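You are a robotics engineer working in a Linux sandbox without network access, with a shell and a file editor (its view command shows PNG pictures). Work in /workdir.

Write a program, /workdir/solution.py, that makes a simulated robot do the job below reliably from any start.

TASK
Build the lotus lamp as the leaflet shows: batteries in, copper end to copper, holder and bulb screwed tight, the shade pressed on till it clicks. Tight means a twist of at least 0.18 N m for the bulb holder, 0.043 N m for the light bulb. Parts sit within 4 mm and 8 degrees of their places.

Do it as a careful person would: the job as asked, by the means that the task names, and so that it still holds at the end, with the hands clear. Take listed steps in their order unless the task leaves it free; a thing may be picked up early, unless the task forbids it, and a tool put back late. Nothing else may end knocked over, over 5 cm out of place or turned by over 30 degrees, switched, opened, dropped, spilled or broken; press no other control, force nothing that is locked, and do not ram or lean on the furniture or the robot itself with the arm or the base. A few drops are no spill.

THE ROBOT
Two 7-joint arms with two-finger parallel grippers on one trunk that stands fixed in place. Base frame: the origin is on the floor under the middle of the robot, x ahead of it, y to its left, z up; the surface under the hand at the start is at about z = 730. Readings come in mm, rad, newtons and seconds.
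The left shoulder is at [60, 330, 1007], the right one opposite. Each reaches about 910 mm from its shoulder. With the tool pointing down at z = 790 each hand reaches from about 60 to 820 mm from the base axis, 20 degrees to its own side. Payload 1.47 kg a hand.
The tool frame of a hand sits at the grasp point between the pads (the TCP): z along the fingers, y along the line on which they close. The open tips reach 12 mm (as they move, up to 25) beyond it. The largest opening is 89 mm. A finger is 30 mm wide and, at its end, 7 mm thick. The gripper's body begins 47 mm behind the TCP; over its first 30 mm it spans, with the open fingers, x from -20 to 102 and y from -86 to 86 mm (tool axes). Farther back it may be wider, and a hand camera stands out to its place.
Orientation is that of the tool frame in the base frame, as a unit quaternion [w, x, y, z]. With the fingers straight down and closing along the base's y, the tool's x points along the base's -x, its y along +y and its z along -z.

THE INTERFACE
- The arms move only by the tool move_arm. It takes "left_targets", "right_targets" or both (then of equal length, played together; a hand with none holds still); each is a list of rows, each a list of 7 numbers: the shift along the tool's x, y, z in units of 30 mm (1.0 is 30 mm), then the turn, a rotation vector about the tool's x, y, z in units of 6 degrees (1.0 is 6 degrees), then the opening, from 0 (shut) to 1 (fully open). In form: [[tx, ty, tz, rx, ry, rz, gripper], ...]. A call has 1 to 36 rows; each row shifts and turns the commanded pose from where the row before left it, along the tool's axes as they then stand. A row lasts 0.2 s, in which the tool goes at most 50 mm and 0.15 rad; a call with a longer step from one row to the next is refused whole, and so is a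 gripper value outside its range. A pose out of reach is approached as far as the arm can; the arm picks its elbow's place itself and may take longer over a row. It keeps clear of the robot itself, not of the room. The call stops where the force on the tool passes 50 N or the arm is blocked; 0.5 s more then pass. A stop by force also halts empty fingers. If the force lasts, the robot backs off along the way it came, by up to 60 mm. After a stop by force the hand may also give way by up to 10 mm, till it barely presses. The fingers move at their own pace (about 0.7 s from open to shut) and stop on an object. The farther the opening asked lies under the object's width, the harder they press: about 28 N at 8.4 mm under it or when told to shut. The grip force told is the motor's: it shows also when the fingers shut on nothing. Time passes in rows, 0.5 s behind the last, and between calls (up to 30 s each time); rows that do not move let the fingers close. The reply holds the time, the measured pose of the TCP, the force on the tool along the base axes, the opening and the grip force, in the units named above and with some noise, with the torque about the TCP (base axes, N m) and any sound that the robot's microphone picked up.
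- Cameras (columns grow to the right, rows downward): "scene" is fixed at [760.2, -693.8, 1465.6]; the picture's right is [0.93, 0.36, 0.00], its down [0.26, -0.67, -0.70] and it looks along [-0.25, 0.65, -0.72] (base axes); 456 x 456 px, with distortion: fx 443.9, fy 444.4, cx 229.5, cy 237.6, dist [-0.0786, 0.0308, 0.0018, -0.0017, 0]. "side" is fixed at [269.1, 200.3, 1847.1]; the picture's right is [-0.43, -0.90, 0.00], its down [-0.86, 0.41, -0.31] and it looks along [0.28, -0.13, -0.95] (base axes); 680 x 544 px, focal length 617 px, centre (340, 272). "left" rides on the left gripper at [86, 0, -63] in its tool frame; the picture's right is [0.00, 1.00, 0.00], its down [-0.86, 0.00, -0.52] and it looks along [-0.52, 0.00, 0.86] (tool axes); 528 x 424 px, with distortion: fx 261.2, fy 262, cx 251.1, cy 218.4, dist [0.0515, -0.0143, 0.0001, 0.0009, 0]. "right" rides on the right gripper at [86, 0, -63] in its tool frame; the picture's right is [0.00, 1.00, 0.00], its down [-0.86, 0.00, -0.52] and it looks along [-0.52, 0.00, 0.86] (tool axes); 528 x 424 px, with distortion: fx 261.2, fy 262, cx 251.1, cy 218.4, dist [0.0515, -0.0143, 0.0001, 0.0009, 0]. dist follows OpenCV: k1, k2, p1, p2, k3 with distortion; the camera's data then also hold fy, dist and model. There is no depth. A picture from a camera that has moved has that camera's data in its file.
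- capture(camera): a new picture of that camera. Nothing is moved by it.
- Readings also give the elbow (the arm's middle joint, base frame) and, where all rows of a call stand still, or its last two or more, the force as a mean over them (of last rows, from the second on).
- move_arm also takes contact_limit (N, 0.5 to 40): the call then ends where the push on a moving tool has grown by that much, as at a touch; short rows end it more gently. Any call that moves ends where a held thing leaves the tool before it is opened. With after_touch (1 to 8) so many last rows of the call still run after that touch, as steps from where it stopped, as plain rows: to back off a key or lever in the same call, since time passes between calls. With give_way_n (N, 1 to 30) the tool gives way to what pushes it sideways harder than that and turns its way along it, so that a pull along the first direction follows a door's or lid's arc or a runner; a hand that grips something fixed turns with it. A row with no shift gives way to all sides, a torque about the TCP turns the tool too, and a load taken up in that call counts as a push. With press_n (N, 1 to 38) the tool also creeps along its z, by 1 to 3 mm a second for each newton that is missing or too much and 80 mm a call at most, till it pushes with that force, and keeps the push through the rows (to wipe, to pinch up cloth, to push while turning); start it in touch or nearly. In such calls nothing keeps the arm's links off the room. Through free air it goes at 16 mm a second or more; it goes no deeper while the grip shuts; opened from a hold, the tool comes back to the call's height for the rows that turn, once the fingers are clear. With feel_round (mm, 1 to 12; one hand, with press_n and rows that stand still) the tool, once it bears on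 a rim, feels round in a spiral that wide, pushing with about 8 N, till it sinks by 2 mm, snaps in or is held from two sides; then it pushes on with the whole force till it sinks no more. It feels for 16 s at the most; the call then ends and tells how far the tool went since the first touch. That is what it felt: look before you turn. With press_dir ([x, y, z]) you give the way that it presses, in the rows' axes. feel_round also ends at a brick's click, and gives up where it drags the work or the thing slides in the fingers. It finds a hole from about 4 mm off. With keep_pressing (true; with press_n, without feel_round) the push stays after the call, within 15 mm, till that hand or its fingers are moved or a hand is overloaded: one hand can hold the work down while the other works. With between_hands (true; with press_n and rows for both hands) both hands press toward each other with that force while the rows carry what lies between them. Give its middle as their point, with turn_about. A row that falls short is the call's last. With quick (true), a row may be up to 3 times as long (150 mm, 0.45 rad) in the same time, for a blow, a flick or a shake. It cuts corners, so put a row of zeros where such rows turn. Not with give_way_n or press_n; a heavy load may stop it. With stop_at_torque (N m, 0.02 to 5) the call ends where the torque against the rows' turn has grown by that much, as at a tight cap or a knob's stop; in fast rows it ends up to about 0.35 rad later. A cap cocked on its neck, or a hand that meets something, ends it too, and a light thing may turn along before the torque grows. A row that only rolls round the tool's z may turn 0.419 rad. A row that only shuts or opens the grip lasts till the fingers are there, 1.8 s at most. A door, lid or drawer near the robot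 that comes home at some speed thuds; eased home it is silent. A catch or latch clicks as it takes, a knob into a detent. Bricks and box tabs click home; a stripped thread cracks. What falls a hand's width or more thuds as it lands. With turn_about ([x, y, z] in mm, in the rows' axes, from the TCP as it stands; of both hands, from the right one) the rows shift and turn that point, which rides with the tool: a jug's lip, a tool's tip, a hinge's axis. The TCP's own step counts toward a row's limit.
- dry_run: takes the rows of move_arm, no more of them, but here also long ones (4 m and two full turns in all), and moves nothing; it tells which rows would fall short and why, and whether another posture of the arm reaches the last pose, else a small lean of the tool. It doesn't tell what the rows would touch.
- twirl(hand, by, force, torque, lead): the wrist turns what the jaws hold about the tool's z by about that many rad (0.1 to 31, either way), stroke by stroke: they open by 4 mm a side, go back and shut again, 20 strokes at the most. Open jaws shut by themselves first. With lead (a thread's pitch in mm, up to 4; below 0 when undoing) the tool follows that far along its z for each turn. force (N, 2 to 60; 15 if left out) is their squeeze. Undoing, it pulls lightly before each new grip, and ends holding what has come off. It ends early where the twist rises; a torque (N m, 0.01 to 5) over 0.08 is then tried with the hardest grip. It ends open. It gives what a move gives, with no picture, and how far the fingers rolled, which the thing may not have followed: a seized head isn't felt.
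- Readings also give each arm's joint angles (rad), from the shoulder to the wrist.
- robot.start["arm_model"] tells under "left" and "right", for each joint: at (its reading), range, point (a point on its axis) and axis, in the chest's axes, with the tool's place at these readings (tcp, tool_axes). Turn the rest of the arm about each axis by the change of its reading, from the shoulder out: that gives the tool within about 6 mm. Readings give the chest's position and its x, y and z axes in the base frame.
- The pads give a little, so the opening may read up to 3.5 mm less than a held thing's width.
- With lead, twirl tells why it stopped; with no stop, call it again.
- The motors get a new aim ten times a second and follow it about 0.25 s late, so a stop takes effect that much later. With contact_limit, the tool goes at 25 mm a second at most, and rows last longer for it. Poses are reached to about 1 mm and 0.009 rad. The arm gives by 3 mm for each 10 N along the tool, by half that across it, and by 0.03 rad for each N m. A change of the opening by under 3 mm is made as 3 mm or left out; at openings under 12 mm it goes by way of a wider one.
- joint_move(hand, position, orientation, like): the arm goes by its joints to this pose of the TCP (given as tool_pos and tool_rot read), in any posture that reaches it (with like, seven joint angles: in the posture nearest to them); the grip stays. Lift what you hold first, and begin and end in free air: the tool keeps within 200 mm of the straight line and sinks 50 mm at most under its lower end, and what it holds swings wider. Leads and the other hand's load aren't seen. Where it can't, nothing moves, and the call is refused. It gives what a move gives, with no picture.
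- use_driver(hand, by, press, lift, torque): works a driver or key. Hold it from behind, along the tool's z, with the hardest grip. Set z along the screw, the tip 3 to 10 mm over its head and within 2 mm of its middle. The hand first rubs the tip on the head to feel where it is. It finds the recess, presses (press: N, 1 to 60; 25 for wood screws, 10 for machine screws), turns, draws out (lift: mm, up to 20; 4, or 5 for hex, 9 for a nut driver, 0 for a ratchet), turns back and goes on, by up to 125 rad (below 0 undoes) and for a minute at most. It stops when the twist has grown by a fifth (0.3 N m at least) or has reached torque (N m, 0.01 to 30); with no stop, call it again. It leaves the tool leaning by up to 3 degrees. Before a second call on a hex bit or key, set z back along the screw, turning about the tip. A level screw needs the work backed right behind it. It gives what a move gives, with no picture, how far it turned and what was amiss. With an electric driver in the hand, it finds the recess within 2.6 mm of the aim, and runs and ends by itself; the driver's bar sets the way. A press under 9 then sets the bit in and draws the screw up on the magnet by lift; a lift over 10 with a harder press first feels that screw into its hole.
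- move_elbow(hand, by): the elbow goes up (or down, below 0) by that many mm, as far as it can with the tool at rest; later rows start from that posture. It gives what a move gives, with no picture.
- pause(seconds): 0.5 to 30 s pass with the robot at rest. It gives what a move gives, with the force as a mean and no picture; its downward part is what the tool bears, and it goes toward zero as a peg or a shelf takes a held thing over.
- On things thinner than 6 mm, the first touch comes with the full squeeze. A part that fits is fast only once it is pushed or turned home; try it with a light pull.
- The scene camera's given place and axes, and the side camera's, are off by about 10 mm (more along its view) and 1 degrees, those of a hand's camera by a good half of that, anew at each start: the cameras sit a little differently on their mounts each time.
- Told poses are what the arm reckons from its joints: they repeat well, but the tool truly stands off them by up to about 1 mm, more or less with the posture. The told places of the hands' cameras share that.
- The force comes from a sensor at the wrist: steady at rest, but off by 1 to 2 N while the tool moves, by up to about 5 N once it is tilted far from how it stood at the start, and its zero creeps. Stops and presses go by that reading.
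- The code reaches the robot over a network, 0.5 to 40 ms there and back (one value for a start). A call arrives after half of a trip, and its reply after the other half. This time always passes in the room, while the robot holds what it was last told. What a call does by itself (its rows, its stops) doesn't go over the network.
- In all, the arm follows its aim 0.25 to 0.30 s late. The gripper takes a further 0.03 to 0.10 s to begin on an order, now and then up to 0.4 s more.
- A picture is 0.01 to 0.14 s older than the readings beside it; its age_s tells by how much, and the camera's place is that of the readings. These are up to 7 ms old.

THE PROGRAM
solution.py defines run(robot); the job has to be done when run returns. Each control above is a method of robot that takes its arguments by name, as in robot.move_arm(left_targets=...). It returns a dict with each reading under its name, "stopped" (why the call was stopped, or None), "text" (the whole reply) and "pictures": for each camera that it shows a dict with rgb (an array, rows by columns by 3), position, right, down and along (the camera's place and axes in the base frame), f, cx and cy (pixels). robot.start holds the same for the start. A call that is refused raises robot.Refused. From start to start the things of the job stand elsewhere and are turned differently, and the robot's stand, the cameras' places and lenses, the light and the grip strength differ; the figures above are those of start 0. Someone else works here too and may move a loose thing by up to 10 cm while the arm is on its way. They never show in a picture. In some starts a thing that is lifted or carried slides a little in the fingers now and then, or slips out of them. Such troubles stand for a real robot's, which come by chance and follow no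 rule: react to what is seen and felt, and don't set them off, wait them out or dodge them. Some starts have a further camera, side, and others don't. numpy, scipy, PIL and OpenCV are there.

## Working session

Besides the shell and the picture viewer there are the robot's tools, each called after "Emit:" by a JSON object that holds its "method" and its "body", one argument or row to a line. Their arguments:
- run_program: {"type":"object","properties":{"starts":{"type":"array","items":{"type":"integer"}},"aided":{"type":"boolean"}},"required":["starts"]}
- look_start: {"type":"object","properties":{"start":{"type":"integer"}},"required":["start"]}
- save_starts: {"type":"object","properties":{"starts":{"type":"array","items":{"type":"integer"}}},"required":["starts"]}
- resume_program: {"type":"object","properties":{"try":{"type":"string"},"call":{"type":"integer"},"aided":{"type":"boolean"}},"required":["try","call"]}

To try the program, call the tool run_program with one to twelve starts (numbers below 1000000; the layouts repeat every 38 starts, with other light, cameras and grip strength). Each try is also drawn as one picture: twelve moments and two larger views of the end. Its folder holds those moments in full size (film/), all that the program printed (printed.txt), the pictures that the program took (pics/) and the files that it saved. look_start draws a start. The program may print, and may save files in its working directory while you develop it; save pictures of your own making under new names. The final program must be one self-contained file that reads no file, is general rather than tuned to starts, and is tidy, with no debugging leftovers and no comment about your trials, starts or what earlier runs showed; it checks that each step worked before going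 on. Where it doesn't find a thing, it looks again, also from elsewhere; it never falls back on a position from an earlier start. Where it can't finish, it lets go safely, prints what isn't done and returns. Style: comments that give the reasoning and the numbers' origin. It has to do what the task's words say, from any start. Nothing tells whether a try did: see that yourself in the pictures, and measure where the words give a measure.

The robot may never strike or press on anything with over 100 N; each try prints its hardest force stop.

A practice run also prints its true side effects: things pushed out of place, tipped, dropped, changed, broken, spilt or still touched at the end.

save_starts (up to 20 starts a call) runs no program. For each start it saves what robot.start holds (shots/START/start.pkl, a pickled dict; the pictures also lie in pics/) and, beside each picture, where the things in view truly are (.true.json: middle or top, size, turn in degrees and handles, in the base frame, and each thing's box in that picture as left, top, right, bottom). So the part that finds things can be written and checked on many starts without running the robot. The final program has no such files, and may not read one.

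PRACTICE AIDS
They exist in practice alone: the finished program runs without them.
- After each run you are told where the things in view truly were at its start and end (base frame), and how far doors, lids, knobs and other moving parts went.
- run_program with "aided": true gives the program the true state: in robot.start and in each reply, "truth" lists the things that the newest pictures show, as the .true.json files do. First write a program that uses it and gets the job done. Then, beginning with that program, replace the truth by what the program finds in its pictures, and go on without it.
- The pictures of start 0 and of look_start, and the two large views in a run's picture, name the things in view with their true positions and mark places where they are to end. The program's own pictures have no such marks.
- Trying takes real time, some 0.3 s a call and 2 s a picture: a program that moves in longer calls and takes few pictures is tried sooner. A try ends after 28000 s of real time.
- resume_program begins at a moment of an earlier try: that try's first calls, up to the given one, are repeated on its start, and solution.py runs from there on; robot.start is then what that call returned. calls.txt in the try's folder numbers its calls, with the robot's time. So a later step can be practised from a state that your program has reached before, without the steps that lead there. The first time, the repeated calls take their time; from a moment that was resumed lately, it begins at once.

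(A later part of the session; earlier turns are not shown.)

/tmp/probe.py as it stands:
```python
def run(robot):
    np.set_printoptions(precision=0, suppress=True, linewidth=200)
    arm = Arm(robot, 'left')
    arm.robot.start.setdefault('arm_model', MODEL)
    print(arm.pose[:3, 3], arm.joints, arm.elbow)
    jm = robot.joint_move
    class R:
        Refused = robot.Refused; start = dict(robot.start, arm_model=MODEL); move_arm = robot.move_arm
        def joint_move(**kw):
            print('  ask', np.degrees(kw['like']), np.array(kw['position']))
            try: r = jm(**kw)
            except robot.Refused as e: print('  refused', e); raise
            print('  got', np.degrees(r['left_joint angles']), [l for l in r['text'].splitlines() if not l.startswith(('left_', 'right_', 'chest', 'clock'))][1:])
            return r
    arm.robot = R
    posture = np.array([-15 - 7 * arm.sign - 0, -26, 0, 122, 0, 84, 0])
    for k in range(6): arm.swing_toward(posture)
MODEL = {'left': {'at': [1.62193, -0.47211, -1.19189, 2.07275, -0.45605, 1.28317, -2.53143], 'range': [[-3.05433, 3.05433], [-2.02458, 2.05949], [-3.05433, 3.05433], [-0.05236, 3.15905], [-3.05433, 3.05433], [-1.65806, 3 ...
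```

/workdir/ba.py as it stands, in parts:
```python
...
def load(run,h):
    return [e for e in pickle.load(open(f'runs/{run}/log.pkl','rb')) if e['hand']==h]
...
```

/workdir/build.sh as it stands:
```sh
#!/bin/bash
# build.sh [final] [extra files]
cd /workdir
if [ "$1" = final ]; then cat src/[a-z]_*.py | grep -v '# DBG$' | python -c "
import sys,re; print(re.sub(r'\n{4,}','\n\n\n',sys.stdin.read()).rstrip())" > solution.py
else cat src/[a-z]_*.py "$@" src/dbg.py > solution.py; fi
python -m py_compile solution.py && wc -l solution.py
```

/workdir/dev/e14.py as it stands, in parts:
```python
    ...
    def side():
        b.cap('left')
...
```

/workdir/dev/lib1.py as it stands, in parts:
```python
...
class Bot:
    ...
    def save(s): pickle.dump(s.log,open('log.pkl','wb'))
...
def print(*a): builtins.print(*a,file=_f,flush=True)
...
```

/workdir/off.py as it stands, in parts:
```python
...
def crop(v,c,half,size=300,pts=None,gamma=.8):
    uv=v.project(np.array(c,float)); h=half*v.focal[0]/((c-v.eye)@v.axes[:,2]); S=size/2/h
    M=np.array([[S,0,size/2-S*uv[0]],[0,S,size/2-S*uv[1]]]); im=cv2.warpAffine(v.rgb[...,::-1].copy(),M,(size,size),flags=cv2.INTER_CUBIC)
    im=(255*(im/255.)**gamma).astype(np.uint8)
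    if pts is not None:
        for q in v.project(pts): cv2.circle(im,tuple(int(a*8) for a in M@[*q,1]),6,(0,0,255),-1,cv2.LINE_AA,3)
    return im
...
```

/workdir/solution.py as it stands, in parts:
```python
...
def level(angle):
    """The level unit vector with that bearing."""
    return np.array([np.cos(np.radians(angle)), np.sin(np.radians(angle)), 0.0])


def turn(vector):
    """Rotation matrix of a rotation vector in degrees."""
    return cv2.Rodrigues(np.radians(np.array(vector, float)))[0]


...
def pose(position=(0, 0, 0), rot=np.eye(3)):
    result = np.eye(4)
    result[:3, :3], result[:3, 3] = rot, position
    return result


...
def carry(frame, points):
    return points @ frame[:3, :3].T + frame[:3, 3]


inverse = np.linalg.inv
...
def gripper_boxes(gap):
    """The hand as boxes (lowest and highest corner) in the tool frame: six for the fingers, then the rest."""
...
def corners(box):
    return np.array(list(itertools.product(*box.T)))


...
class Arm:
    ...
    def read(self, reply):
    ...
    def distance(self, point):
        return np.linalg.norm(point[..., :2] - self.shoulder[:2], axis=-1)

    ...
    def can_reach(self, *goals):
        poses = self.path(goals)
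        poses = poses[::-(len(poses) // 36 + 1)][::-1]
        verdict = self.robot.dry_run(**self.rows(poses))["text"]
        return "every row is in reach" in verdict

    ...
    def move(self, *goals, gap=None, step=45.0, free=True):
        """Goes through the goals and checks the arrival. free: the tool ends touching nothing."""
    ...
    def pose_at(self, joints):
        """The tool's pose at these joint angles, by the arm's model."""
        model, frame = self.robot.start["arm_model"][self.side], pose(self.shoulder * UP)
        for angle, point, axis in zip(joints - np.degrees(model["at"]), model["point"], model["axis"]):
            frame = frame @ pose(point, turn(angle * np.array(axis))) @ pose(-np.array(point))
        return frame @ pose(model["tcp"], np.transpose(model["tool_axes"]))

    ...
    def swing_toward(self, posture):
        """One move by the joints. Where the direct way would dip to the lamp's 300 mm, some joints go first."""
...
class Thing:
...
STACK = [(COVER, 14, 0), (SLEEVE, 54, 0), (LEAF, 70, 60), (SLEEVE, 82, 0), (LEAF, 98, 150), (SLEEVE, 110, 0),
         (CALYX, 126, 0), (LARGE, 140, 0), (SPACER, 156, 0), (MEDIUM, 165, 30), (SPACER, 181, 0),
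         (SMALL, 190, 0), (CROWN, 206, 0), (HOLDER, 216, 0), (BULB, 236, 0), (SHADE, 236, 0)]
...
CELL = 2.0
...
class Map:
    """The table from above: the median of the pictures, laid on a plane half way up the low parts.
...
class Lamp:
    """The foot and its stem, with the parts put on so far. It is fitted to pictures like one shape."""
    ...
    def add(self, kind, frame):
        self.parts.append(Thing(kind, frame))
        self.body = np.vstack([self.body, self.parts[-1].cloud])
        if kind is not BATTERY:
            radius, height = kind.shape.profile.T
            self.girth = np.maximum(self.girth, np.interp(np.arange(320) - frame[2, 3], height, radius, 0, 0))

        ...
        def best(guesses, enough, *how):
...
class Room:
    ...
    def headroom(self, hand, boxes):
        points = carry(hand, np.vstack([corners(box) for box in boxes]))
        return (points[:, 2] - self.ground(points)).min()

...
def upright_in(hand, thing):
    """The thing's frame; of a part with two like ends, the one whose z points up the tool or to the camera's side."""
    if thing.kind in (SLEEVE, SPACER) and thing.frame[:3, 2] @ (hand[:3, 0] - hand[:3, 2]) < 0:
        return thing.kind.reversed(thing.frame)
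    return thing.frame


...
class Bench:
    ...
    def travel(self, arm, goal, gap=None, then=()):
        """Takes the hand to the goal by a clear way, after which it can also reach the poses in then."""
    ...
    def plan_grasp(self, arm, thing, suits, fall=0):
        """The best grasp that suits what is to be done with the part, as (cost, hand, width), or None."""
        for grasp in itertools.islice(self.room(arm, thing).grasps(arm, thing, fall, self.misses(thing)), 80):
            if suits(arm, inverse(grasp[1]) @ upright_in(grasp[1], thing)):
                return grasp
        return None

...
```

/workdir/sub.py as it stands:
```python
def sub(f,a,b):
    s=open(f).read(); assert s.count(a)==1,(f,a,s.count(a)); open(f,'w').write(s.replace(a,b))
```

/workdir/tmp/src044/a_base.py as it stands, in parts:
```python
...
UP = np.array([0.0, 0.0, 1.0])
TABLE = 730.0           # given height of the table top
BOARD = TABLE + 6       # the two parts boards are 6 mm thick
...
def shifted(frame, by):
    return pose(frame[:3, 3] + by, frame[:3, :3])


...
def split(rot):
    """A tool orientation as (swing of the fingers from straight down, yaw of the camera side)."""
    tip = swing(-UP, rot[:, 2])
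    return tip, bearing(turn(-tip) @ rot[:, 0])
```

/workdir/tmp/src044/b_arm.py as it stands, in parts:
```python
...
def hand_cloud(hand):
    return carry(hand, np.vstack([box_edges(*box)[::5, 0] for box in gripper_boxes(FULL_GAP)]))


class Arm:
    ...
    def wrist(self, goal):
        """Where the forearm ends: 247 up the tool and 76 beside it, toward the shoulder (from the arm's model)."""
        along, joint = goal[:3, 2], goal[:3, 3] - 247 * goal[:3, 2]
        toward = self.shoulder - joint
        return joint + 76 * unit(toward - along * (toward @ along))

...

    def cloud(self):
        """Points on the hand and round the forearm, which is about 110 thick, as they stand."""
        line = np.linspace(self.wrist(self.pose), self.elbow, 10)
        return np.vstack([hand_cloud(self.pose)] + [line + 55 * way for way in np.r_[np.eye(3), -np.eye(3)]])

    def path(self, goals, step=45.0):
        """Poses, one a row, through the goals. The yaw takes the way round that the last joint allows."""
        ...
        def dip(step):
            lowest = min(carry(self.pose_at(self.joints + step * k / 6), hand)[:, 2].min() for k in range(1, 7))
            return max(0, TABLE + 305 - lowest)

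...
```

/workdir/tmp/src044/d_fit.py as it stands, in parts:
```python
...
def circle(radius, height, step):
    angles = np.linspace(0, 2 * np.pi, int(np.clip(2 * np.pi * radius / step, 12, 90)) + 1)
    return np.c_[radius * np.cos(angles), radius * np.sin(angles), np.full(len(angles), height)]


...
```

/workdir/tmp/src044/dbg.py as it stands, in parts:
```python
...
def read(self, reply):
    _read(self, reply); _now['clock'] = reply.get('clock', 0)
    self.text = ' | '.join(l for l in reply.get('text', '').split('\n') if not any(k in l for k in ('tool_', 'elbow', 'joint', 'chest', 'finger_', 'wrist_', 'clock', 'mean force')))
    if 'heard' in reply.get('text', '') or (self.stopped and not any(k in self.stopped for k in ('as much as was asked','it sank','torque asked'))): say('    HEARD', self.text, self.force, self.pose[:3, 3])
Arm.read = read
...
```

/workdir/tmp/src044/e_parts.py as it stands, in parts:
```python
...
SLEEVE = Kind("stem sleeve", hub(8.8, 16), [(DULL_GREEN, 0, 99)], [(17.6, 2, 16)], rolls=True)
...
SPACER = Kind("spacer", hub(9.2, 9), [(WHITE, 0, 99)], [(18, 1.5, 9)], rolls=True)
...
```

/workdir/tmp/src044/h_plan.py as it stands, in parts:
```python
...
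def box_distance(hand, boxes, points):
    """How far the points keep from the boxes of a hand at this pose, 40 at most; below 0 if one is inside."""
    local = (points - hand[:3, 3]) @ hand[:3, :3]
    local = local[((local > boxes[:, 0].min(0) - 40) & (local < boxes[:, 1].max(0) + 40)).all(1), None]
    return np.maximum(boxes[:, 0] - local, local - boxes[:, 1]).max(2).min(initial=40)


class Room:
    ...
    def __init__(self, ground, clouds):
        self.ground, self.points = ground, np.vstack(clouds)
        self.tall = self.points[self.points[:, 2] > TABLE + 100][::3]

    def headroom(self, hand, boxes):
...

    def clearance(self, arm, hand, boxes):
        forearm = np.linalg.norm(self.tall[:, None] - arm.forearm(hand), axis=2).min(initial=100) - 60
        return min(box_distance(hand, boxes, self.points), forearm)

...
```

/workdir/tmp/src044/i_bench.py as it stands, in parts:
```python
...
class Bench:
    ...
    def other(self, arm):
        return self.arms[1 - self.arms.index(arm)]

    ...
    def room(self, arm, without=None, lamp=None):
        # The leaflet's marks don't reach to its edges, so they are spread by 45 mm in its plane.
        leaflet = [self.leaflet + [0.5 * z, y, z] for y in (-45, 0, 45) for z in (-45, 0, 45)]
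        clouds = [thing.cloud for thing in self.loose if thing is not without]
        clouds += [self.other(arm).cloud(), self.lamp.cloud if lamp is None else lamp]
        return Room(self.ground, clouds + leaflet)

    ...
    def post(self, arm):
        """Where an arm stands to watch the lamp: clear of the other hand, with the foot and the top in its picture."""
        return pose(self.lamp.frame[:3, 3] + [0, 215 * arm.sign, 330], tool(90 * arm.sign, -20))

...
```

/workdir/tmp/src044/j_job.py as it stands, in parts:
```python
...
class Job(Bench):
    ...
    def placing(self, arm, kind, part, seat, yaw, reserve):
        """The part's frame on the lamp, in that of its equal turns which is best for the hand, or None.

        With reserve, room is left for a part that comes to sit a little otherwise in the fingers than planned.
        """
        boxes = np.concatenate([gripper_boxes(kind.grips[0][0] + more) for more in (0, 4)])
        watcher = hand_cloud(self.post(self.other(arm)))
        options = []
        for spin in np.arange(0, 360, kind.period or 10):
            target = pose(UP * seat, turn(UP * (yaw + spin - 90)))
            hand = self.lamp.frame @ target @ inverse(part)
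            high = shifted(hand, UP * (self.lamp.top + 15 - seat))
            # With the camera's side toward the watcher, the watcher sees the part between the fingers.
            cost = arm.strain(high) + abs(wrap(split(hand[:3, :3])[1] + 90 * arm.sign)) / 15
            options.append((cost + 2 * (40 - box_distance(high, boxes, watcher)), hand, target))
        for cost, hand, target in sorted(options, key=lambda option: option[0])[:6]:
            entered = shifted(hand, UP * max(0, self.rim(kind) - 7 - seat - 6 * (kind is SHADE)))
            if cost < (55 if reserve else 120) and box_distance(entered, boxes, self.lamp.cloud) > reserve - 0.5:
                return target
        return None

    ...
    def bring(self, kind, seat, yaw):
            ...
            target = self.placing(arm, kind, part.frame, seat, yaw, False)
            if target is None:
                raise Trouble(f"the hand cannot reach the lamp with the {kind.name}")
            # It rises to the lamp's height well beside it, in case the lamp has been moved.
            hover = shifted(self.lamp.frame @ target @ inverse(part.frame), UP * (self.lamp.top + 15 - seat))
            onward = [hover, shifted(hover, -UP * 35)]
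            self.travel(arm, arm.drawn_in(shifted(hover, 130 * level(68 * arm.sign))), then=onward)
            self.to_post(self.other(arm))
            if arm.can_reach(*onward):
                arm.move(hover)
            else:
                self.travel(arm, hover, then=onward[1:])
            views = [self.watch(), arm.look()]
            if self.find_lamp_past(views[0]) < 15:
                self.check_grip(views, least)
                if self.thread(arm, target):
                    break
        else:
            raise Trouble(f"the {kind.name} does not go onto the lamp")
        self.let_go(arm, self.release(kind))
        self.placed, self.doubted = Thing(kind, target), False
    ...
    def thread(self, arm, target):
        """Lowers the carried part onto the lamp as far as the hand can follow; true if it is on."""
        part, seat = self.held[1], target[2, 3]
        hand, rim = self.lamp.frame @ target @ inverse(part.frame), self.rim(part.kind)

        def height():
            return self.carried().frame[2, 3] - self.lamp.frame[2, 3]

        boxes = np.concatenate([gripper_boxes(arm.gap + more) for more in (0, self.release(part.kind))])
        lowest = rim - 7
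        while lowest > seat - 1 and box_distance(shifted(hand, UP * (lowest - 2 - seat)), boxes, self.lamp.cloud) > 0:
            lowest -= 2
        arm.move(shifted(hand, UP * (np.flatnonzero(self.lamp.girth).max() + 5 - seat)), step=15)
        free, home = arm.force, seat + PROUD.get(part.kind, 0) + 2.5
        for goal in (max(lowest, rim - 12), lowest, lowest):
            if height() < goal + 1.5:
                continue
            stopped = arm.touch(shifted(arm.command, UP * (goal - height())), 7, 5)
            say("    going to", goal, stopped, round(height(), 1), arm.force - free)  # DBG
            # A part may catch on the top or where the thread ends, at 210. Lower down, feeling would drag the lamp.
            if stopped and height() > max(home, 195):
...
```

```bash
cd /workdir && python - <<'E'
t=open('/tmp/probe.py').read()
t=t.replace("""    for k in range(6): arm.swing_toward(posture)
""","""    hand = np.vstack([corners(box) for box in gripper_boxes(arm.gap)])
    def low(step): return min(carry(arm.pose_at(arm.joints + step * k / 6), hand)[:, 2].min() for k in range(1, 7))
    def go(step):
        print('low', low(step)); goal = arm.pose_at(arm.joints + step)
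        x, y, z, w = Rotation.from_matrix(goal[:3, :3]).as_quat().tolist()
        arm.read(R.joint_move(hand='left', position=goal[:3, 3].tolist(), orientation=[w, x, y, z], like=np.radians(arm.joints + step).tolist()))
    way = posture - arm.joints
    print('full', low(way), 'clipped', low(np.clip(way, -45, 45)), 'no J4', low(np.clip(way, -45, 45) * [1, 1, 1, 0, 1, 1, 1]))
    go(np.clip(way, -45, 45) * [1, 0.4, 1, 0, 1, 1, 1])
    for k in range(4):
        if abs(posture - arm.joints).max() > 5: arm.swing_toward(posture)
""")
open('/tmp/probe.py','w').write(t)
E
cat src/[a-z]_*.py | grep -v '# DBG$' > solution.py; cat /tmp/probe.py >> solution.py; python -m py_compile solution.py
```

```text
(no output)
```

Emit:
{"method": "resume_program", "body": {
  "try": "044_start231",
  "call": 511
}}

```text
start 231: the program ran to its end; ended at 703 s after 2 calls; force stops 0; side effects: none; picture: runs/049_start231/film.png
truly, at the start (base frame, mm): lamp foot middle [568.0, 64.0, 844.0], turned 83.0 degrees; battery middle [443.0, -132.0, 743.0], turned -89.0 degrees; battery middle [445.0, -197.0, 743.0], turned -89.0 degrees; foot cover middle [638.0, -420.0, 756.0], turned 71.0 degrees; stem sleeve middle [656.0, -322.0, 744.0], turned -68.0 degrees; leaf pair middle [679.0, -177.0, 743.0], turned -89.0 degrees; stem sleeve middle [526.0, -105.0, 744.0], turned 0.0 degrees; leaf pair middle [604.0, -179.0, 743.0], turned -89.0 degrees; stem sleeve middle [410.0, -356.0, 744.0], turned 111.0 degrees; calyx middle [422.0, 299.0, 743.0], turned -2.0 degrees; large petal tier middle [688.0, 464.0, 752.0], turned 66.0 degrees; spacer middle [548.0, 457.0, 740.0], turned 36.0 degrees; medium petal tier middle [733.0, 273.0, 753.0], turned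 -83.0 degrees; spacer middle [495.0, 208.0, 740.0], turned 149.0 degrees; small petal tier middle [413.0, 442.0, 758.0], turned 143.0 degrees; stamen crown middle [414.0, 214.0, 741.0], turned -162.0 degrees
truly, at the end (base frame, mm): lamp foot middle [435.0, 37.0, 844.0], turned 137.0 degrees; foot cover middle [435.0, 37.0, 764.0], turned 148.0 degrees; stem sleeve middle [435.0, 37.0, 847.0], turned 23.0 degrees; leaf pair middle [435.0, 37.0, 835.0], turned -73.0 degrees; stem sleeve middle [435.0, 37.0, 792.0], turned 70.0 degrees; leaf pair middle [435.0, 37.0, 807.0], turned 17.0 degrees; calyx middle [434.0, 34.0, 862.0], turned -116.0 degrees; large petal tier middle [435.0, 37.0, 885.0], turned -42.0 degrees; spacer middle [435.0, 37.0, 915.0], turned -68.0 degrees; medium petal tier middle [436.0, 37.0, 915.0], turned -132.0 degrees; small petal tier middle [413.0, 442.0, 758.0], turned 143.0 degrees; stamen crown middle [414.0, 214.0, 741.0], turned -162.0 degrees; bulb holder middle [442.0, -245.0, 752.0], turned -77.0 degrees; light bulb middle [410.0, -292.0, 747.0], turned -1.0 degrees; bud shade middle [525.0, -261.0, 758.0], turned 36.0 degrees; parts board middle [556.0, -255.0, 739.0], turned -89.0 degrees
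[ 435.   37. 1090.] [-94.   1. 133.  97.  -0.  83. -54.] [ 101.  301. 1300.]
full 1000.9720121547244 clipped 908.7619515244536 no J4 1018.4271994858152
low 1045.2810182312326
  ask [-49. -10.  88.  97.   0.  84.  -9.] [ 423.   28. 1087.]
  got [-48. -10.  87.  98.  -0.  84.  -9.] []
  ask [-22. -26.   0. 122.   0.  84.   0.] [ 378.  459. 1088.]
  got [-22. -26.  -0. 122.   0.  84.   0.] []
```

View /workdir/runs/044_start234/film.png

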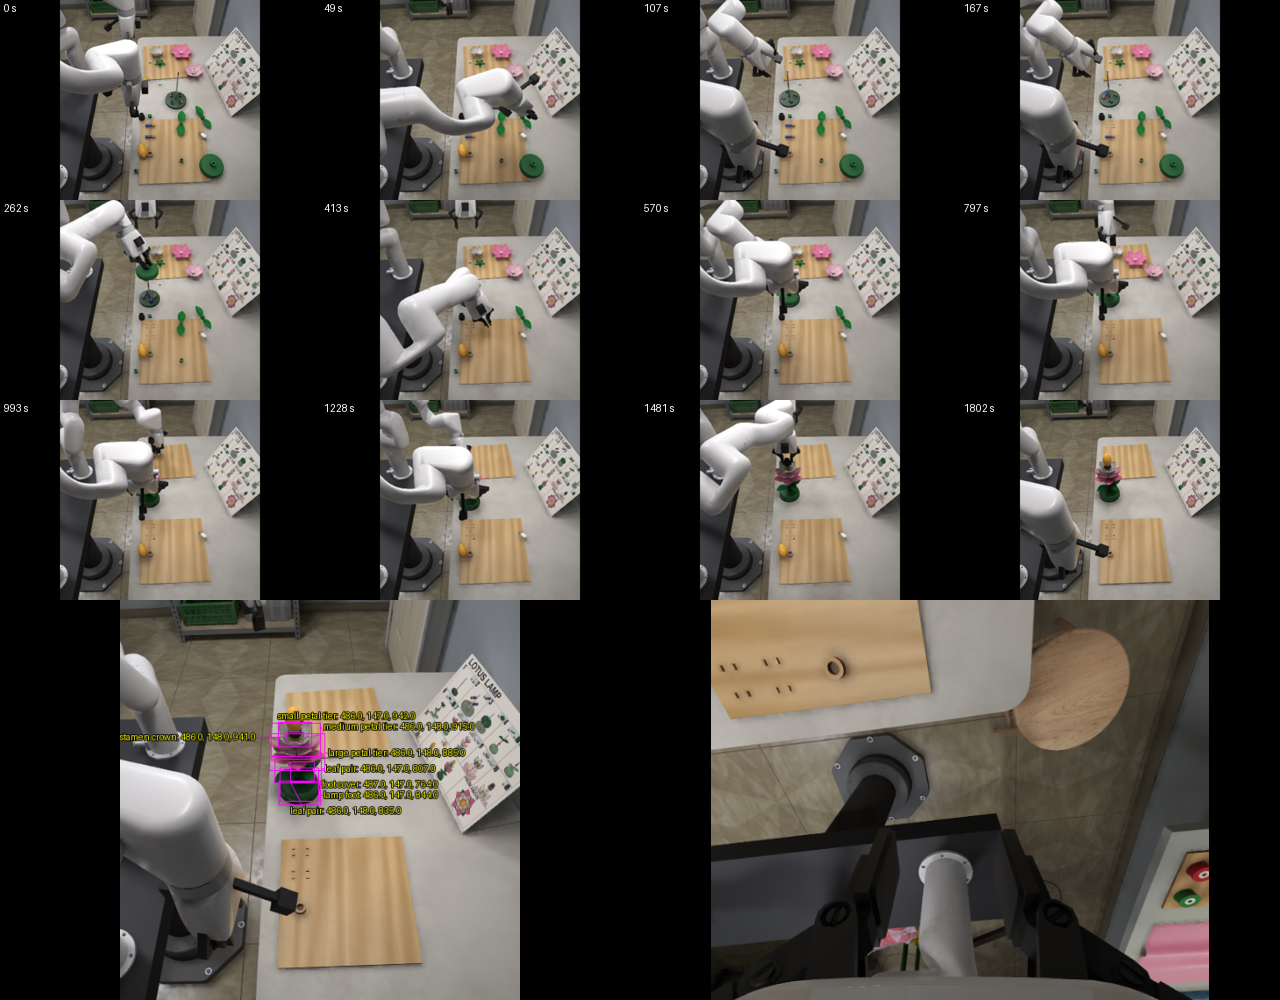

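```bash
cd /workdir && python - <<'E'
import json,glob,os
import numpy as np
np.set_printoptions(precision=2,suppress=True)
run='044_start234'
L=[l.split() for l in open(f'/workdir/runs/{run}/calls.txt') if l[0].isdigit()]
caps=[l for l in L if l[3]=='capture']
fs=sorted(glob.glob(f'/workdir/runs/{run}/pics/*.json'),key=lambda f:int(os.path.basename(f).split('_')[0]))
fs=[f for f in fs if not os.path.basename(f).startswith('000')]
for c,f in list(zip(caps,fs)):
    j=json.load(open(f))
    if int(c[0])>660 and j['position'][2]<1075: print(c[:2],os.path.basename(f),np.round(j['position']),np.array(j['along']))
E
```

```text
['664', '972.2'] 717_left.json [ 481.   24. 1059.] [ 0.02  0.51 -0.86]
['668', '978.4'] 721_left.json [584. 425. 912.] [-0.4   0.3  -0.87]
['671', '981.2'] 724_left.json [534. 574. 913.] [-0.14 -0.47 -0.87]
['674', '990.3'] 727_left.json [588. 557. 880.] [-0.33 -0.39 -0.86]
['687', '1007.1'] 741_left.json [ 480.   22. 1072.] [ 0.03  0.52 -0.85]
['695', '1014.8'] 749_left.json [ 481.   23. 1056.] [ 0.03  0.52 -0.85]
['699', '1024.6'] 753_left.json [569. 345. 846.] [-0.62 -0.6  -0.5 ]
['702', '1028.2'] 756_left.json [484. 396. 847.] [-0.22 -0.84 -0.5 ]
['825', '1217.7'] 882_left.json [569. 344. 847.] [-0.63 -0.6  -0.5 ]
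['828', '1221.3'] 885_left.json [484. 395. 847.] [-0.21 -0.84 -0.5 ]
['831', '1234.1'] 889_left.json [541. 232. 871.] [-0.48  0.15 -0.87]
['842', '1246.7'] 900_left.json [ 483.    3. 1068.] [ 0.02  0.52 -0.86]
['850', '1253.0'] 908_left.json [ 484.    3. 1064.] [ 0.02  0.52 -0.86]
['863', '1275.2'] 921_right.json [526. -28. 903.] [-0.42 -0.07 -0.9 ]
['866', '1279.1'] 924_right.json [390. -75. 903.] [ 0.37  0.2  -0.91]
['935', '1438.8'] 995_right.json [384.  26. 905.] [ 0.31 -0.38 -0.87]
['938', '1442.3'] 998_right.json [523. -14. 905.] [-0.47 -0.15 -0.87]
['941', '1464.5'] 1001_right.json [526. -14. 877.] [-0.48 -0.04 -0.87]
['960', '1502.6'] 1021_right.json [ 485.  236. 1058.] [-0.02 -0.52 -0.85]
['973', '1623.9'] 1035_right.json [756. -61. 901.] [-0.16 -0.46 -0.87]
['976', '1627.2'] 1038_right.json [ 794. -198.  901.] [-0.37  0.32 -0.87]
['979', '1631.6'] 1041_right.json [ 788. -225.  874.] [-0.17  0.52 -0.84]
['1012', '1732.6'] 1075_right.json [ 462. -140.  915.] [-0.16 -0.47 -0.87]
['1015', '1735.7'] 1078_right.json [ 503. -281.  915.] [-0.38  0.31 -0.87]
['1018', '1741.6'] 1082_right.json [ 452. -316.  865.] [ 0.07  0.63 -0.78]
```

```bash
cd /workdir && python - <<'E'
from PIL import Image
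o=Image.new('RGB',(4*400,400))
for k,n in enumerate((921,924,995,998)):
    im=Image.open(f'runs/044_start234/pics/{n}_right.png').crop((171,100,331,260)).resize((400,400),Image.BICUBIC); o.paste(im,(400*k,0))
o.save('v.png')
E
grep -n "def upright_in" -A8 src/h_plan.py; grep -n "def swing_toward" -A32 src/b_arm.py; cat src/j_job.py | grep -n DBG | cut -c1-220
```

```text
146:def upright_in(hand, thing):
147-    """The thing's frame; of a part with two like ends, the one whose z points up the tool or to the camera's side."""
148-    if thing.kind in (SLEEVE, SPACER) and thing.frame[:3, 2] @ (hand[:3, 0] - hand[:3, 2]) < 0:
149-        return thing.kind.reversed(thing.frame)
150-    return thing.frame
151-
215:    def swing_toward(self, posture):
216-        """One move by the joints. Where the direct way would dip to the lamp's 300 mm, some joints go first."""
217-        way, hand = posture - self.joints, np.vstack([corners(box) for box in gripper_boxes(self.gap)])
218-
219-        def dip(step):
220-            lowest = min(carry(self.pose_at(self.joints + step * k / 6), hand)[:, 2].min() for k in range(1, 7))
221-            return max(0, TABLE + 305 - lowest)
222-
223-        def steps():
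224-            if not dip(way):
225-                yield way
226-            parts = [np.clip(way, -45, 45) * some for some in itertools.product((0, 1), repeat=7)]
227-            yield from sorted((part for part in parts if abs(part).max() > 4),
228-                              key=lambda part: dip(part) - abs(part).sum() / 20)[:30]
229-
230-        for step in steps():
231-            goal = self.pose_at(self.joints + step)
232-            x, y, z, w = Rotation.from_matrix(goal[:3, :3]).as_quat().tolist()
233-            if step is not way: say("      stage", self.side, self.joints.round(), step.round(), goal[:3, 3].round())  # DBG
234-            try:
235-                self.read(self.robot.joint_move(hand=self.side, position=goal[:3, 3].tolist(), orientation=[w, x, y, z],
236-                                                like=np.radians(self.joints + step).tolist()))
237-            except self.robot.Refused:
238-                say("      joint_move refused", __import__("sys").exc_info()[1])  # DBG
239-                continue
240-            self.lose_track()
241-            if not self.stopped:
242-                return
243-            break
244-        raise Trouble(f"the {self.side} hand does not get to its rest ({self.stopped or 'no way'})")
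245-
246-    @property
247-    def wound_up(self):
54:        say("  stand", self.lamp.frame[:3, 3], round(bearing(self.lamp.frame[:3, 0])), "->", goal[:3, 3], round(bearing(goal[:3, 0])))  # DBG
69:        say("    grasp", arm.side, hand[:3, 3], hand[:3, 2], round(arm.roll(hand)), round(arm.roll(end)))  # DBG
76:        say("    gap", arm.gap)  # DBG
82:            say("    lifted", arm.force, arm.pose[:3, 3])  # DBG
132:        say("    SEAT battery", round(score, 2), off[:3, 3], off[:3, 2])  # DBG
133:        draw(BATTERY.shape, frame, views, "seat")  # DBG
172:            draw(self.lamp, self.lamp.frame, [view], "foot")  # DBG
179:        if arm.stopped: say("    stopped above the cradle", arm.pose[:3, 3] - tipped[:3, 3])  # DBG
182:        say("    slid", bool(arm.stopped), (arm.pose - tipped)[:3, 3] @ plate, arm.force)  # DBG
186:        say("    lowered", round(high, 1), arm.force, "roll", round(np.degrees(np.arcsin(hand[2, 1]))))  # DBG
268:        draw(self.lamp, self.lamp.frame, [view], "watch")  # DBG
290:            say("    going to", goal, stopped, round(height(), 1), arm.force - free)  # DBG
293:                before = arm.pose  # DBG
295:                say("    FELT", round(height(), 1), (arm.pose - before)[:3, 3], arm.stopped[25:80], arm.force - free)  # DBG
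303:        say("    down to", round(height(), 1), "beside", (self.carried().frame - self.lamp.frame)[:2, 3])  # DBG
330:        draw(kind.shape, frame, views, "seat")  # DBG
332:        say("    SEAT", kind.name, round(score, 2), (frame - target)[:3, 3], turn_vector(frame[:3, :3] @ target[:3, :3].T))  # DBG
412:            say("    press", arm.pose[2, 3], arm.force, arm.heard)  # DBG
422:        self.measure_part(SHADE, pose(UP * STACK[-1][1]))  # DBG
431:    steps, fresh = resume(job, steps)  # DBG
434:        say("==", name, "at", clock())  # DBG
443:            snap(job, name, len(steps))  # DBG
448:            say("!! TROUBLE", trouble, where())  # DBG
449:            snap(job, "TROUBLE " + str(trouble))  # DBG
450:            if enough(): return  # DBG
```

View /workdir/v.png

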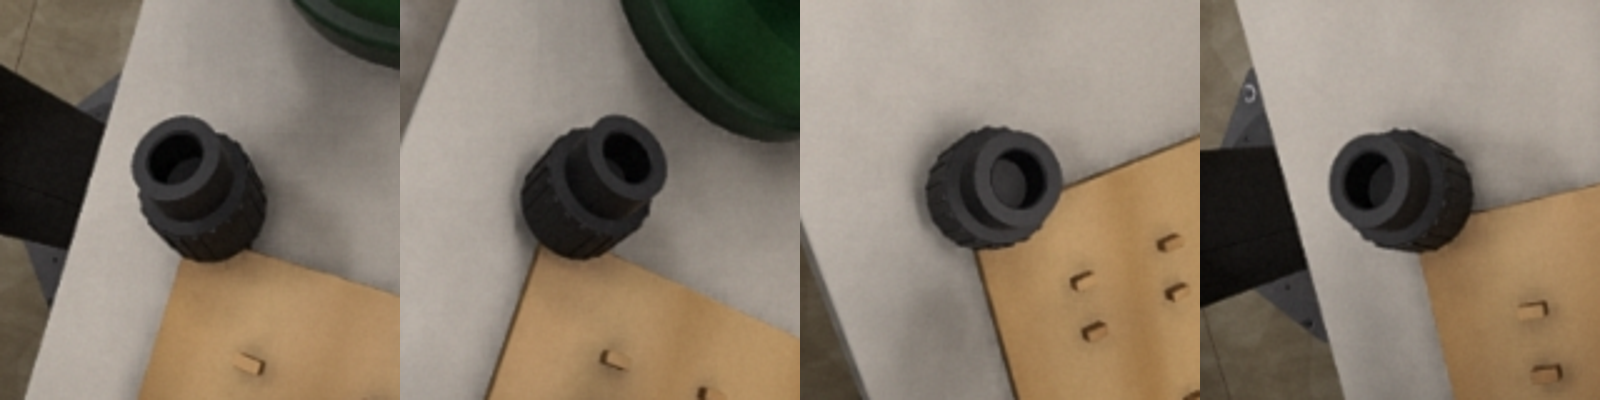

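```bash
cd /workdir && cat sub.py && python - <<'E'
from sub import sub
sub('src/b_arm.py','''            parts = [np.clip(way, -45, 45) * some for some in itertools.product((0, 1), repeat=7)]
            yield from sorted((part for part in parts if abs(part).max() > 4),
                              key=lambda part: dip(part) - abs(part).sum() / 20)[:30]
''','''            parts = [np.clip(way, -45, 45) * share for share in itertools.product((0, 1), (0, 0.4, 1), *[(0, 1)] * 5)]
            # With the second joint near 0 the first and third lie in line, and a move leaves them as they are.
            yield from sorted((part for part in parts if abs(part).max() > 4), key=lambda part: (
                dip(part) - abs(part).sum() / 20 + 30 * (abs(self.joints[1] + part[1]) < 6)))[:30]
''')
sub('src/b_arm.py','''    def cloud(self):
        """Points on the hand and round''','''    def wrist_body(self, goal):
        """Points round which the wrist reaches 40 mm. Behind a nearly level tool it may swing to any side."""
        ring = carry(goal, circle(82, -247, 25))
        return ring[(np.linalg.norm(ring - self.wrist(goal), axis=1) < 60) | (goal[2, 2] > -0.35)]

    def cloud(self):
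        """Points on the hand and round''')
sub('src/h_plan.py','''        self.tall = self.points[self.points[:, 2] > TABLE + 100][::3]
''','''        tall = self.points[:, 2] > TABLE + 100
        self.tall, self.low = self.points[tall][::3], self.points[~tall][::7]
''')
sub('src/h_plan.py','''    def clearance(self, arm, hand, boxes):''','''    def wrist_room(self, arm, hand):
        """How far the wrist of a leaning hand keeps from the ground and the parts on it."""
        body = arm.wrist_body(hand)
        parts = np.linalg.norm(self.low[:, None] - body, axis=2).min() if body[:, 2].min() < TABLE + 180 else np.inf
        return min(parts, body[:, 2].min() - BOARD) - 40

    def clearance(self, arm, hand, boxes):''')
sub('src/h_plan.py','''        return min(box_distance(hand, boxes, self.points), forearm)''','''        return min(box_distance(hand, boxes, self.points), forearm, self.wrist_room(arm, hand))''')
sub('src/h_plan.py','''    """The thing's frame; of a part with two like ends, the one whose z points up the tool or to the camera's side."""
    if thing.kind in (SLEEVE, SPACER) and thing.frame[:3, 2] @ (hand[:3, 0] - hand[:3, 2]) < 0:''','''    """The thing's frame; of a part with two like ends, the one with which the hand points up by 11 degrees at most."""
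    if thing.kind in (SLEEVE, SPACER) and thing.frame[:3, 2] @ (0.2 * hand[:3, 0] - hand[:3, 2]) < 0:''')
sub('src/j_job.py','''        watcher = hand_cloud(self.post(self.other(arm)))
''','''        watcher, room = hand_cloud(self.post(self.other(arm))), self.room(arm)
''')
sub('src/j_job.py','''            if cost < (55 if reserve else 120) and box_distance(entered, boxes, self.lamp.cloud) > reserve - 0.5:
                return target
''','''            if (cost < (55 if reserve else 120) and box_distance(entered, boxes, self.lamp.cloud) > reserve - 0.5
                    and room.wrist_room(arm, entered) > 15 + 15 * reserve):
                return target
''')
sub('src/j_job.py','''        lowest = rim - 7
        while lowest > seat - 1 and box_distance(shifted(hand, UP * (lowest - 2 - seat)), boxes, self.lamp.cloud) > 0:
            lowest -= 2
''','''        room, lowest = self.room(arm), rim - 7
        while lowest > seat - 1:
            deeper = shifted(hand, UP * (lowest - 2 - seat))
            if box_distance(deeper, boxes, self.lamp.cloud) <= 0 or room.wrist_room(arm, deeper) < 20:
                break
            lowest -= 2
''')
E
./build.sh && grep -n DBG src/i_bench.py src/h_plan.py | cut -c1-250; ls t*.py | tr '\n' ' '
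```

```text
def sub(f,a,b):
    s=open(f).read(); assert s.count(a)==1,(f,a,s.count(a)); open(f,'w').write(s.replace(a,b))
2126 solution.py
src/i_bench.py:64:                say("  mount", arm.mount)  # DBG
src/i_bench.py:80:        for thing in self.loose: say("  ", thing.kind.name, thing.centre, thing.frame[:3, 2], thing.why)  # DBG
src/i_bench.py:97:            clear = all(box_distance(hand, bare, lamp) > -3.5 for hand in arm.path(route, 15))  # DBG
src/i_bench.py:98:            if not clear: say("      refused", [each[:3, 3].round() for each in route])  # DBG
src/i_bench.py:106:            say("    NO ROUTE", arm.side, goal[:3, 3], arm.joints)  # DBG
src/i_bench.py:126:            say("    wound up", arm.side, arm.joints.round())  # DBG
src/i_bench.py:166:        say("    skew", self.skew)  # DBG
src/i_bench.py:187:            say("    weak", round(score, 2), frame[:3, 2])  # DBG
src/i_bench.py:190:        say("    inspect", round(score, 2), carry(frame, kind.shape.middle), frame[:3, 2], carry(frame, kind.shape.middle) - thing.centre)  # DBG
src/i_bench.py:191:        draw(kind.shape, frame, views, "inspect " + kind.name)  # DBG
src/i_bench.py:223:            say("    other arm", grasp and grasp[0], second and second[0])  # DBG
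src/i_bench.py:232:        say("    cost", round(grasp[0], 1))  # DBG
src/i_bench.py:242:        grip = inverse(thing.frame) @ hand  # DBG
src/i_bench.py:243:        say("    grasp", arm.side, hand[:3, 3], hand[:3, 2], round(arm.roll(hand)), "in part", grip[:3, 3], grip[:3, 2])  # DBG
src/i_bench.py:252:        say("    last look", round(score, 2), thing.centre - before)  # DBG
src/i_bench.py:253:        draw(kind.shape, thing.frame, [last], "last")  # DBG
src/i_bench.py:259:            say("    touched", round((inverse(arm.pose) @ hand)[2, 3], 1))  # DBG
src/i_bench.py:263:            say("    then", round((inverse(arm.pose) @ hand)[2, 3], 1), arm.force)  # DBG
src/i_bench.py:267:        say("    gap", arm.gap, arm.squeeze, arm.force)  # DBG
src/i_bench.py:292:        say("    in hand", round(score, 2), (carry(frame, part.kind.shape.middle) - carry(guess, part.kind.shape.middle)) @ axes, turn_vector(frame[:3, :3] @ guess[:3, :3].T) @ axes, arm.gap)  # DBG
src/i_bench.py:293:        draw(part.kind.shape, frame, views, "in hand")  # DBG
src/i_bench.py:297:            say("    ACCEPTED")  # DBG
t1.py t10.py t11.py t12.py t13.py t14.py t15.py t2.py t20.py t21.py t22.py t23.py t24.py t25.py t26.py t27.py t28.py t29.py t3.py t30.py t31.py t32.py t33.py t34.py t35.py t36.py t37.py t38.py t4.py t40.py t41.py t42.py t43.py t44.py t45.py t46.py t47.py t48.py t49.py t5.py t50.py t51.py t52.py t53.py t54.py t55.py t56.py t57.py t6.py t60.py t7.py t8.py t9.py tab.py tru.py 
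```

```bash
cd /workdir && python - <<'E'
from sub import sub
sub('src/j_job.py','''            if box_distance(deeper, boxes, self.lamp.cloud) <= 0 or room.wrist_room(arm, deeper) < 20:
                break
''','''            if min(box_distance(deeper, boxes, room.points), room.headroom(deeper, boxes) - 5,
                   room.wrist_room(arm, deeper) - 20) <= 0:
                break
''')
sub('src/j_job.py','''            if arm.can_reach(*onward):
                arm.move(hover)
            else:
                self.travel(arm, hover, then=onward[1:])
''','''            self.travel(arm, hover, then=onward[1:])
''')
E
./build.sh final; cp solution.py tmp/new.py; cat > t61.py <<'E'
"""t61.py FILE KIND : which lying poses have a grasp that suits the placing"""
import sys,pickle,time,numpy as np
from multiprocessing import Pool
exec(open(sys.argv[1]).read())
np.set_printoptions(precision=1,suppress=True,linewidth=200)
s=pickle.load(open('/workdir/shots/0/start.pkl','rb'))
class R: start=s
kind=globals()[sys.argv[2]]
def make():
    job=Job(R); job.lamp=Lamp(pose([490,80,TABLE],turn(UP*-28))); job.leaflet=np.array([[980.,y,z] for y in range(-150,200,30) for z in (800,860,920)])
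    m=job.map=Map.__new__(Map)
    x, y = np.meshgrid(np.arange(180, 960, CELL), np.arange(-640, 820, CELL), indexing="ij"); m.grid = np.dstack([x, y, np.full(x.shape, TABLE + 15)])
    m.boards=np.zeros(x.shape,bool); m.table=~m.boards
    for k,seat,yaw in STACK:
        if k is kind: break
        job.lamp.add(k,pose(UP*seat,turn(UP*(yaw-90))))
    for a in job.arms:
        a.pose=a.command=job.post(a); a.elbow=a.shoulder+[0,0,290]
    return job,seat,yaw
def one(args):
    x,y,d=args
    job,seat,yaw=make()
    rot=turn(level(d+90)*90)
    f=pose([x,y,0],rot)@pose(-kind.shape.middle); f[2,3]+=TABLE-carry(f,kind.cloud)[:,2].min()
    t=Thing(kind,f); job.loose=[t]; best=None
    for arm in job.arms:
        if arm.distance(t.centre)>900: continue
        g=job.plan_grasp(arm,t,lambda arm,part: job.placing(arm,kind,part,seat,yaw,True) is not None,max(0,170-seat)/4)
        if g and (best is None or g[0]<best[0]):
            up=(inverse(g[1])@upright_in(g[1],t))[:3,2]; best=(g[0],np.degrees(np.arctan2(up[0],-up[2])))
    return best
if __name__=='__main__':
    spots=[(350,-300),(450,-80),(600,-250),(700,-50),(700,-400),(780,-200),(780,0),(850,-190)]; ds=range(0,360,30)
    with Pool(4) as p: res=p.map(one,[(x,y,d) for x,y in spots for d in ds])
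    print(kind.name,' '*3,' '.join('%8d'%d for d in ds))
    for i,sp in enumerate(spots): print('%-12s'%(sp,),' '.join('       -' if r is None else '%3d/%4d'%(r[0],round(r[1])) for r in res[i*len(ds):(i+1)*len(ds)]))
E
nproc; for k in SLEEVE HOLDER; do for f in tmp/final_044.py tmp/new.py; do echo $f; OMP_NUM_THREADS=1 timeout 280 python t61.py $f $k; done; done
```

```text
1985 solution.py
2
tmp/final_044.py
stem sleeve            0       30       60       90      120      150      180      210      240      270      300      330
(350, -300)    9/  90   9/  90   8/  90   7/  90   9/  90   8/  90   9/  90   9/  90   8/  90   7/  90   9/  90   8/  90
(450, -80)     6/  90   6/  90   6/  90   7/  90   7/  90   7/  90   6/  90   6/  90   6/  90   7/  90   7/  90   7/  90
(600, -250)    6/  90   6/  90   7/  90   8/  90   7/  90   7/  90   6/  90   6/  90   7/  90   8/  90   7/  90   7/  90
(700, -50)     7/  90  11/  90   8/  90   9/  90   9/  90   8/  90   7/  90  11/  90   8/  90   9/  90   9/  90   8/  90
(700, -400)    6/  90   7/  90   7/  90   8/  90   7/  90   6/  90   6/  90   7/  90   7/  90   8/  90   7/  90   6/  90
(780, -200)   13/ 105  14/ 105  13/  90  12/  90  12/  90  15/  90  13/ 105  14/ 105  13/  90  12/  90  12/  90  15/  90
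(780, 0)      23/ 120  21/ 120  23/ 120  66/ 120  23/ 120  23/ 120  23/ 120  21/ 120  23/ 120  66/ 120  23/ 120  23/ 120
(850, -190)   22/ 120  23/ 120  30/ 120        -        -  26/ 120  22/ 120  23/ 120  30/ 120        -        -  26/ 120
tmp/new.py
stem sleeve            0       30       60       90      120      150      180      210      240      270      300      330
(350, -300)    9/  90   9/  90   8/  90   7/  90   9/  90   8/  90   9/  90   9/  90   8/  90   7/  90   9/  90   8/  90
(450, -80)     6/  90   6/  90   6/  90   7/  90   7/  90   7/  90   6/  90   6/  90   6/  90   7/  90   7/  90   7/  90
(600, -250)    6/  90   6/  90   7/  90   8/  90   7/  90   7/  90   6/  90   6/  90   7/  90   8/  90   7/  90   7/  90
(700, -50)     7/  90  11/  90   8/  90   9/  90   9/  90   8/  90   7/  90  11/  90   8/  90   9/  90   9/  90   8/  90
(700, -400)    6/  90   7/  90   7/  90   8/  90   7/  90   6/  90   6/  90   7/  90   7/  90   8/  90   7/  90   6/  90
(780, -200)   13/ -75  14/ -75  13/  90  12/  90  12/  90  15/  90  13/ -75  14/ -75  13/  90  12/  90  12/  90  15/  90
(780, 0)      23/ -60  21/ -60  23/ -60  66/ -60  23/ -60  23/ -60  23/ -60  21/ -60  23/ -60  66/ -60  23/ -60  23/ -60
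(850, -190)   22/ -60  23/ -60  30/ -60        -        -  26/ -60  22/ -60  23/ -60  30/ -60        -        -  26/ -60
tmp/final_044.py
bulb holder            0       30       60       90      120      150      180      210      240      270      300      330
(350, -300)   13/  90  14/  90  14/  90  15/  90  19/  90  27/  90  20/  75  16/  75  16/  90  13/  90  15/  90  14/  90
(450, -80)    15/  75  13/  90  14/  90  23/  90  16/  75  21/  75  25/  75  17/  90  22/ 105  17/  90   9/  90  13/  90
(600, -250)   13/  90  13/  90  15/  75  16/  75  20/  75  26/  75  37/ -40  19/  90  23/  75  18/  75  15/  75  14/  90
(700, -50)    13/  90  20/ 105  22/ 105  19/  75  17/  75  22/  75  40/ -40  34/ -40  28/  75  20/  75  16/  75  16/  90
(700, -400)   13/  90  14/  90  16/  75  17/  75  24/  90  41/ -40  43/ -40  29/  75  20/  75  16/  75  15/  75  13/  90
(780, -200)   21/ 105  17/  90  14/  90  19/  90  20/  75  25/  90  40/ -40  39/ -40  22/  90  19/  75  18/  90  14/  90
(780, 0)      23/ 105  14/  90  21/ 105  22/ 105  18/  90  22/  90  55/  60  37/ -40  34/ -40  20/  90  17/  90  14/  90
(850, -190)         -  28/ 105  17/  90  16/  90  19/  90  35/ -40  37/ -40  36/ -40  29/  90  18/  90  15/  90  21/ 105
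tmp/new.py
Still running in the background as job /tmp/bash_jobs.1000/1f2aa1cbbea4 (pid 3112).
```

```bash
cd /workdir && sed -i 's/Pool(4)/Pool(2)/' t61.py && time OMP_NUM_THREADS=1 OPENBLAS_NUM_THREADS=1 timeout 560 python t61.py tmp/new.py HOLDER
```

```text
bulb holder            0       30       60       90      120      150      180      210      240      270      300      330
(350, -300)   13/  90  14/  90  14/  90  15/  90  19/  90  27/  90  20/  75  16/  75  16/  90  13/  90  15/  90  14/  90
(450, -80)    15/  75  13/  90  14/  90  23/  90  16/  75  21/  75  25/  75  17/  90  22/ 105  17/  90   9/  90  13/  90
(600, -250)   13/  90  13/  90  15/  75  16/  75  20/  75  26/  75  37/ -40  19/  90  23/  75  18/  75  15/  75  14/  90
(700, -50)    13/  90  20/ 105  22/ 105  19/  75  17/  75  22/  75  40/ -40  34/ -40  28/  75  20/  75  16/  75  16/  90
(700, -400)   13/  90  14/  90  16/  75  17/  75  24/  90  41/ -40  43/ -40  29/  75  20/  75  16/  75  15/  75  13/  90
(780, -200)   21/ 105  17/  90  14/  90  19/  90  20/  75  25/  90  40/ -40  39/ -40  22/  90  19/  75  18/  90  14/  90
(780, 0)      23/ 105  14/  90  21/ 105  22/ 105  18/  90  22/  90  55/  60  37/ -40  34/ -40  20/  90  17/  90  14/  90
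(850, -190)         -  28/ 105  17/  90  16/  90  19/  90  35/ -40  37/ -40  36/ -40  29/  90  18/  90  15/  90  21/ 105
real	4m22.035s
user	8m30.949s
sys	0m2.074s
```

```bash
cd /workdir && python - <<'E'
from sub import sub
sub('src/dbg.py',"""    if 'heard' in reply.get('text', '') or (""","""    if 'heard' in reply.get('text', '') or 'leant' in reply.get('text', '') or (""")
E
./build.sh
```

```text
2124 solution.py
```

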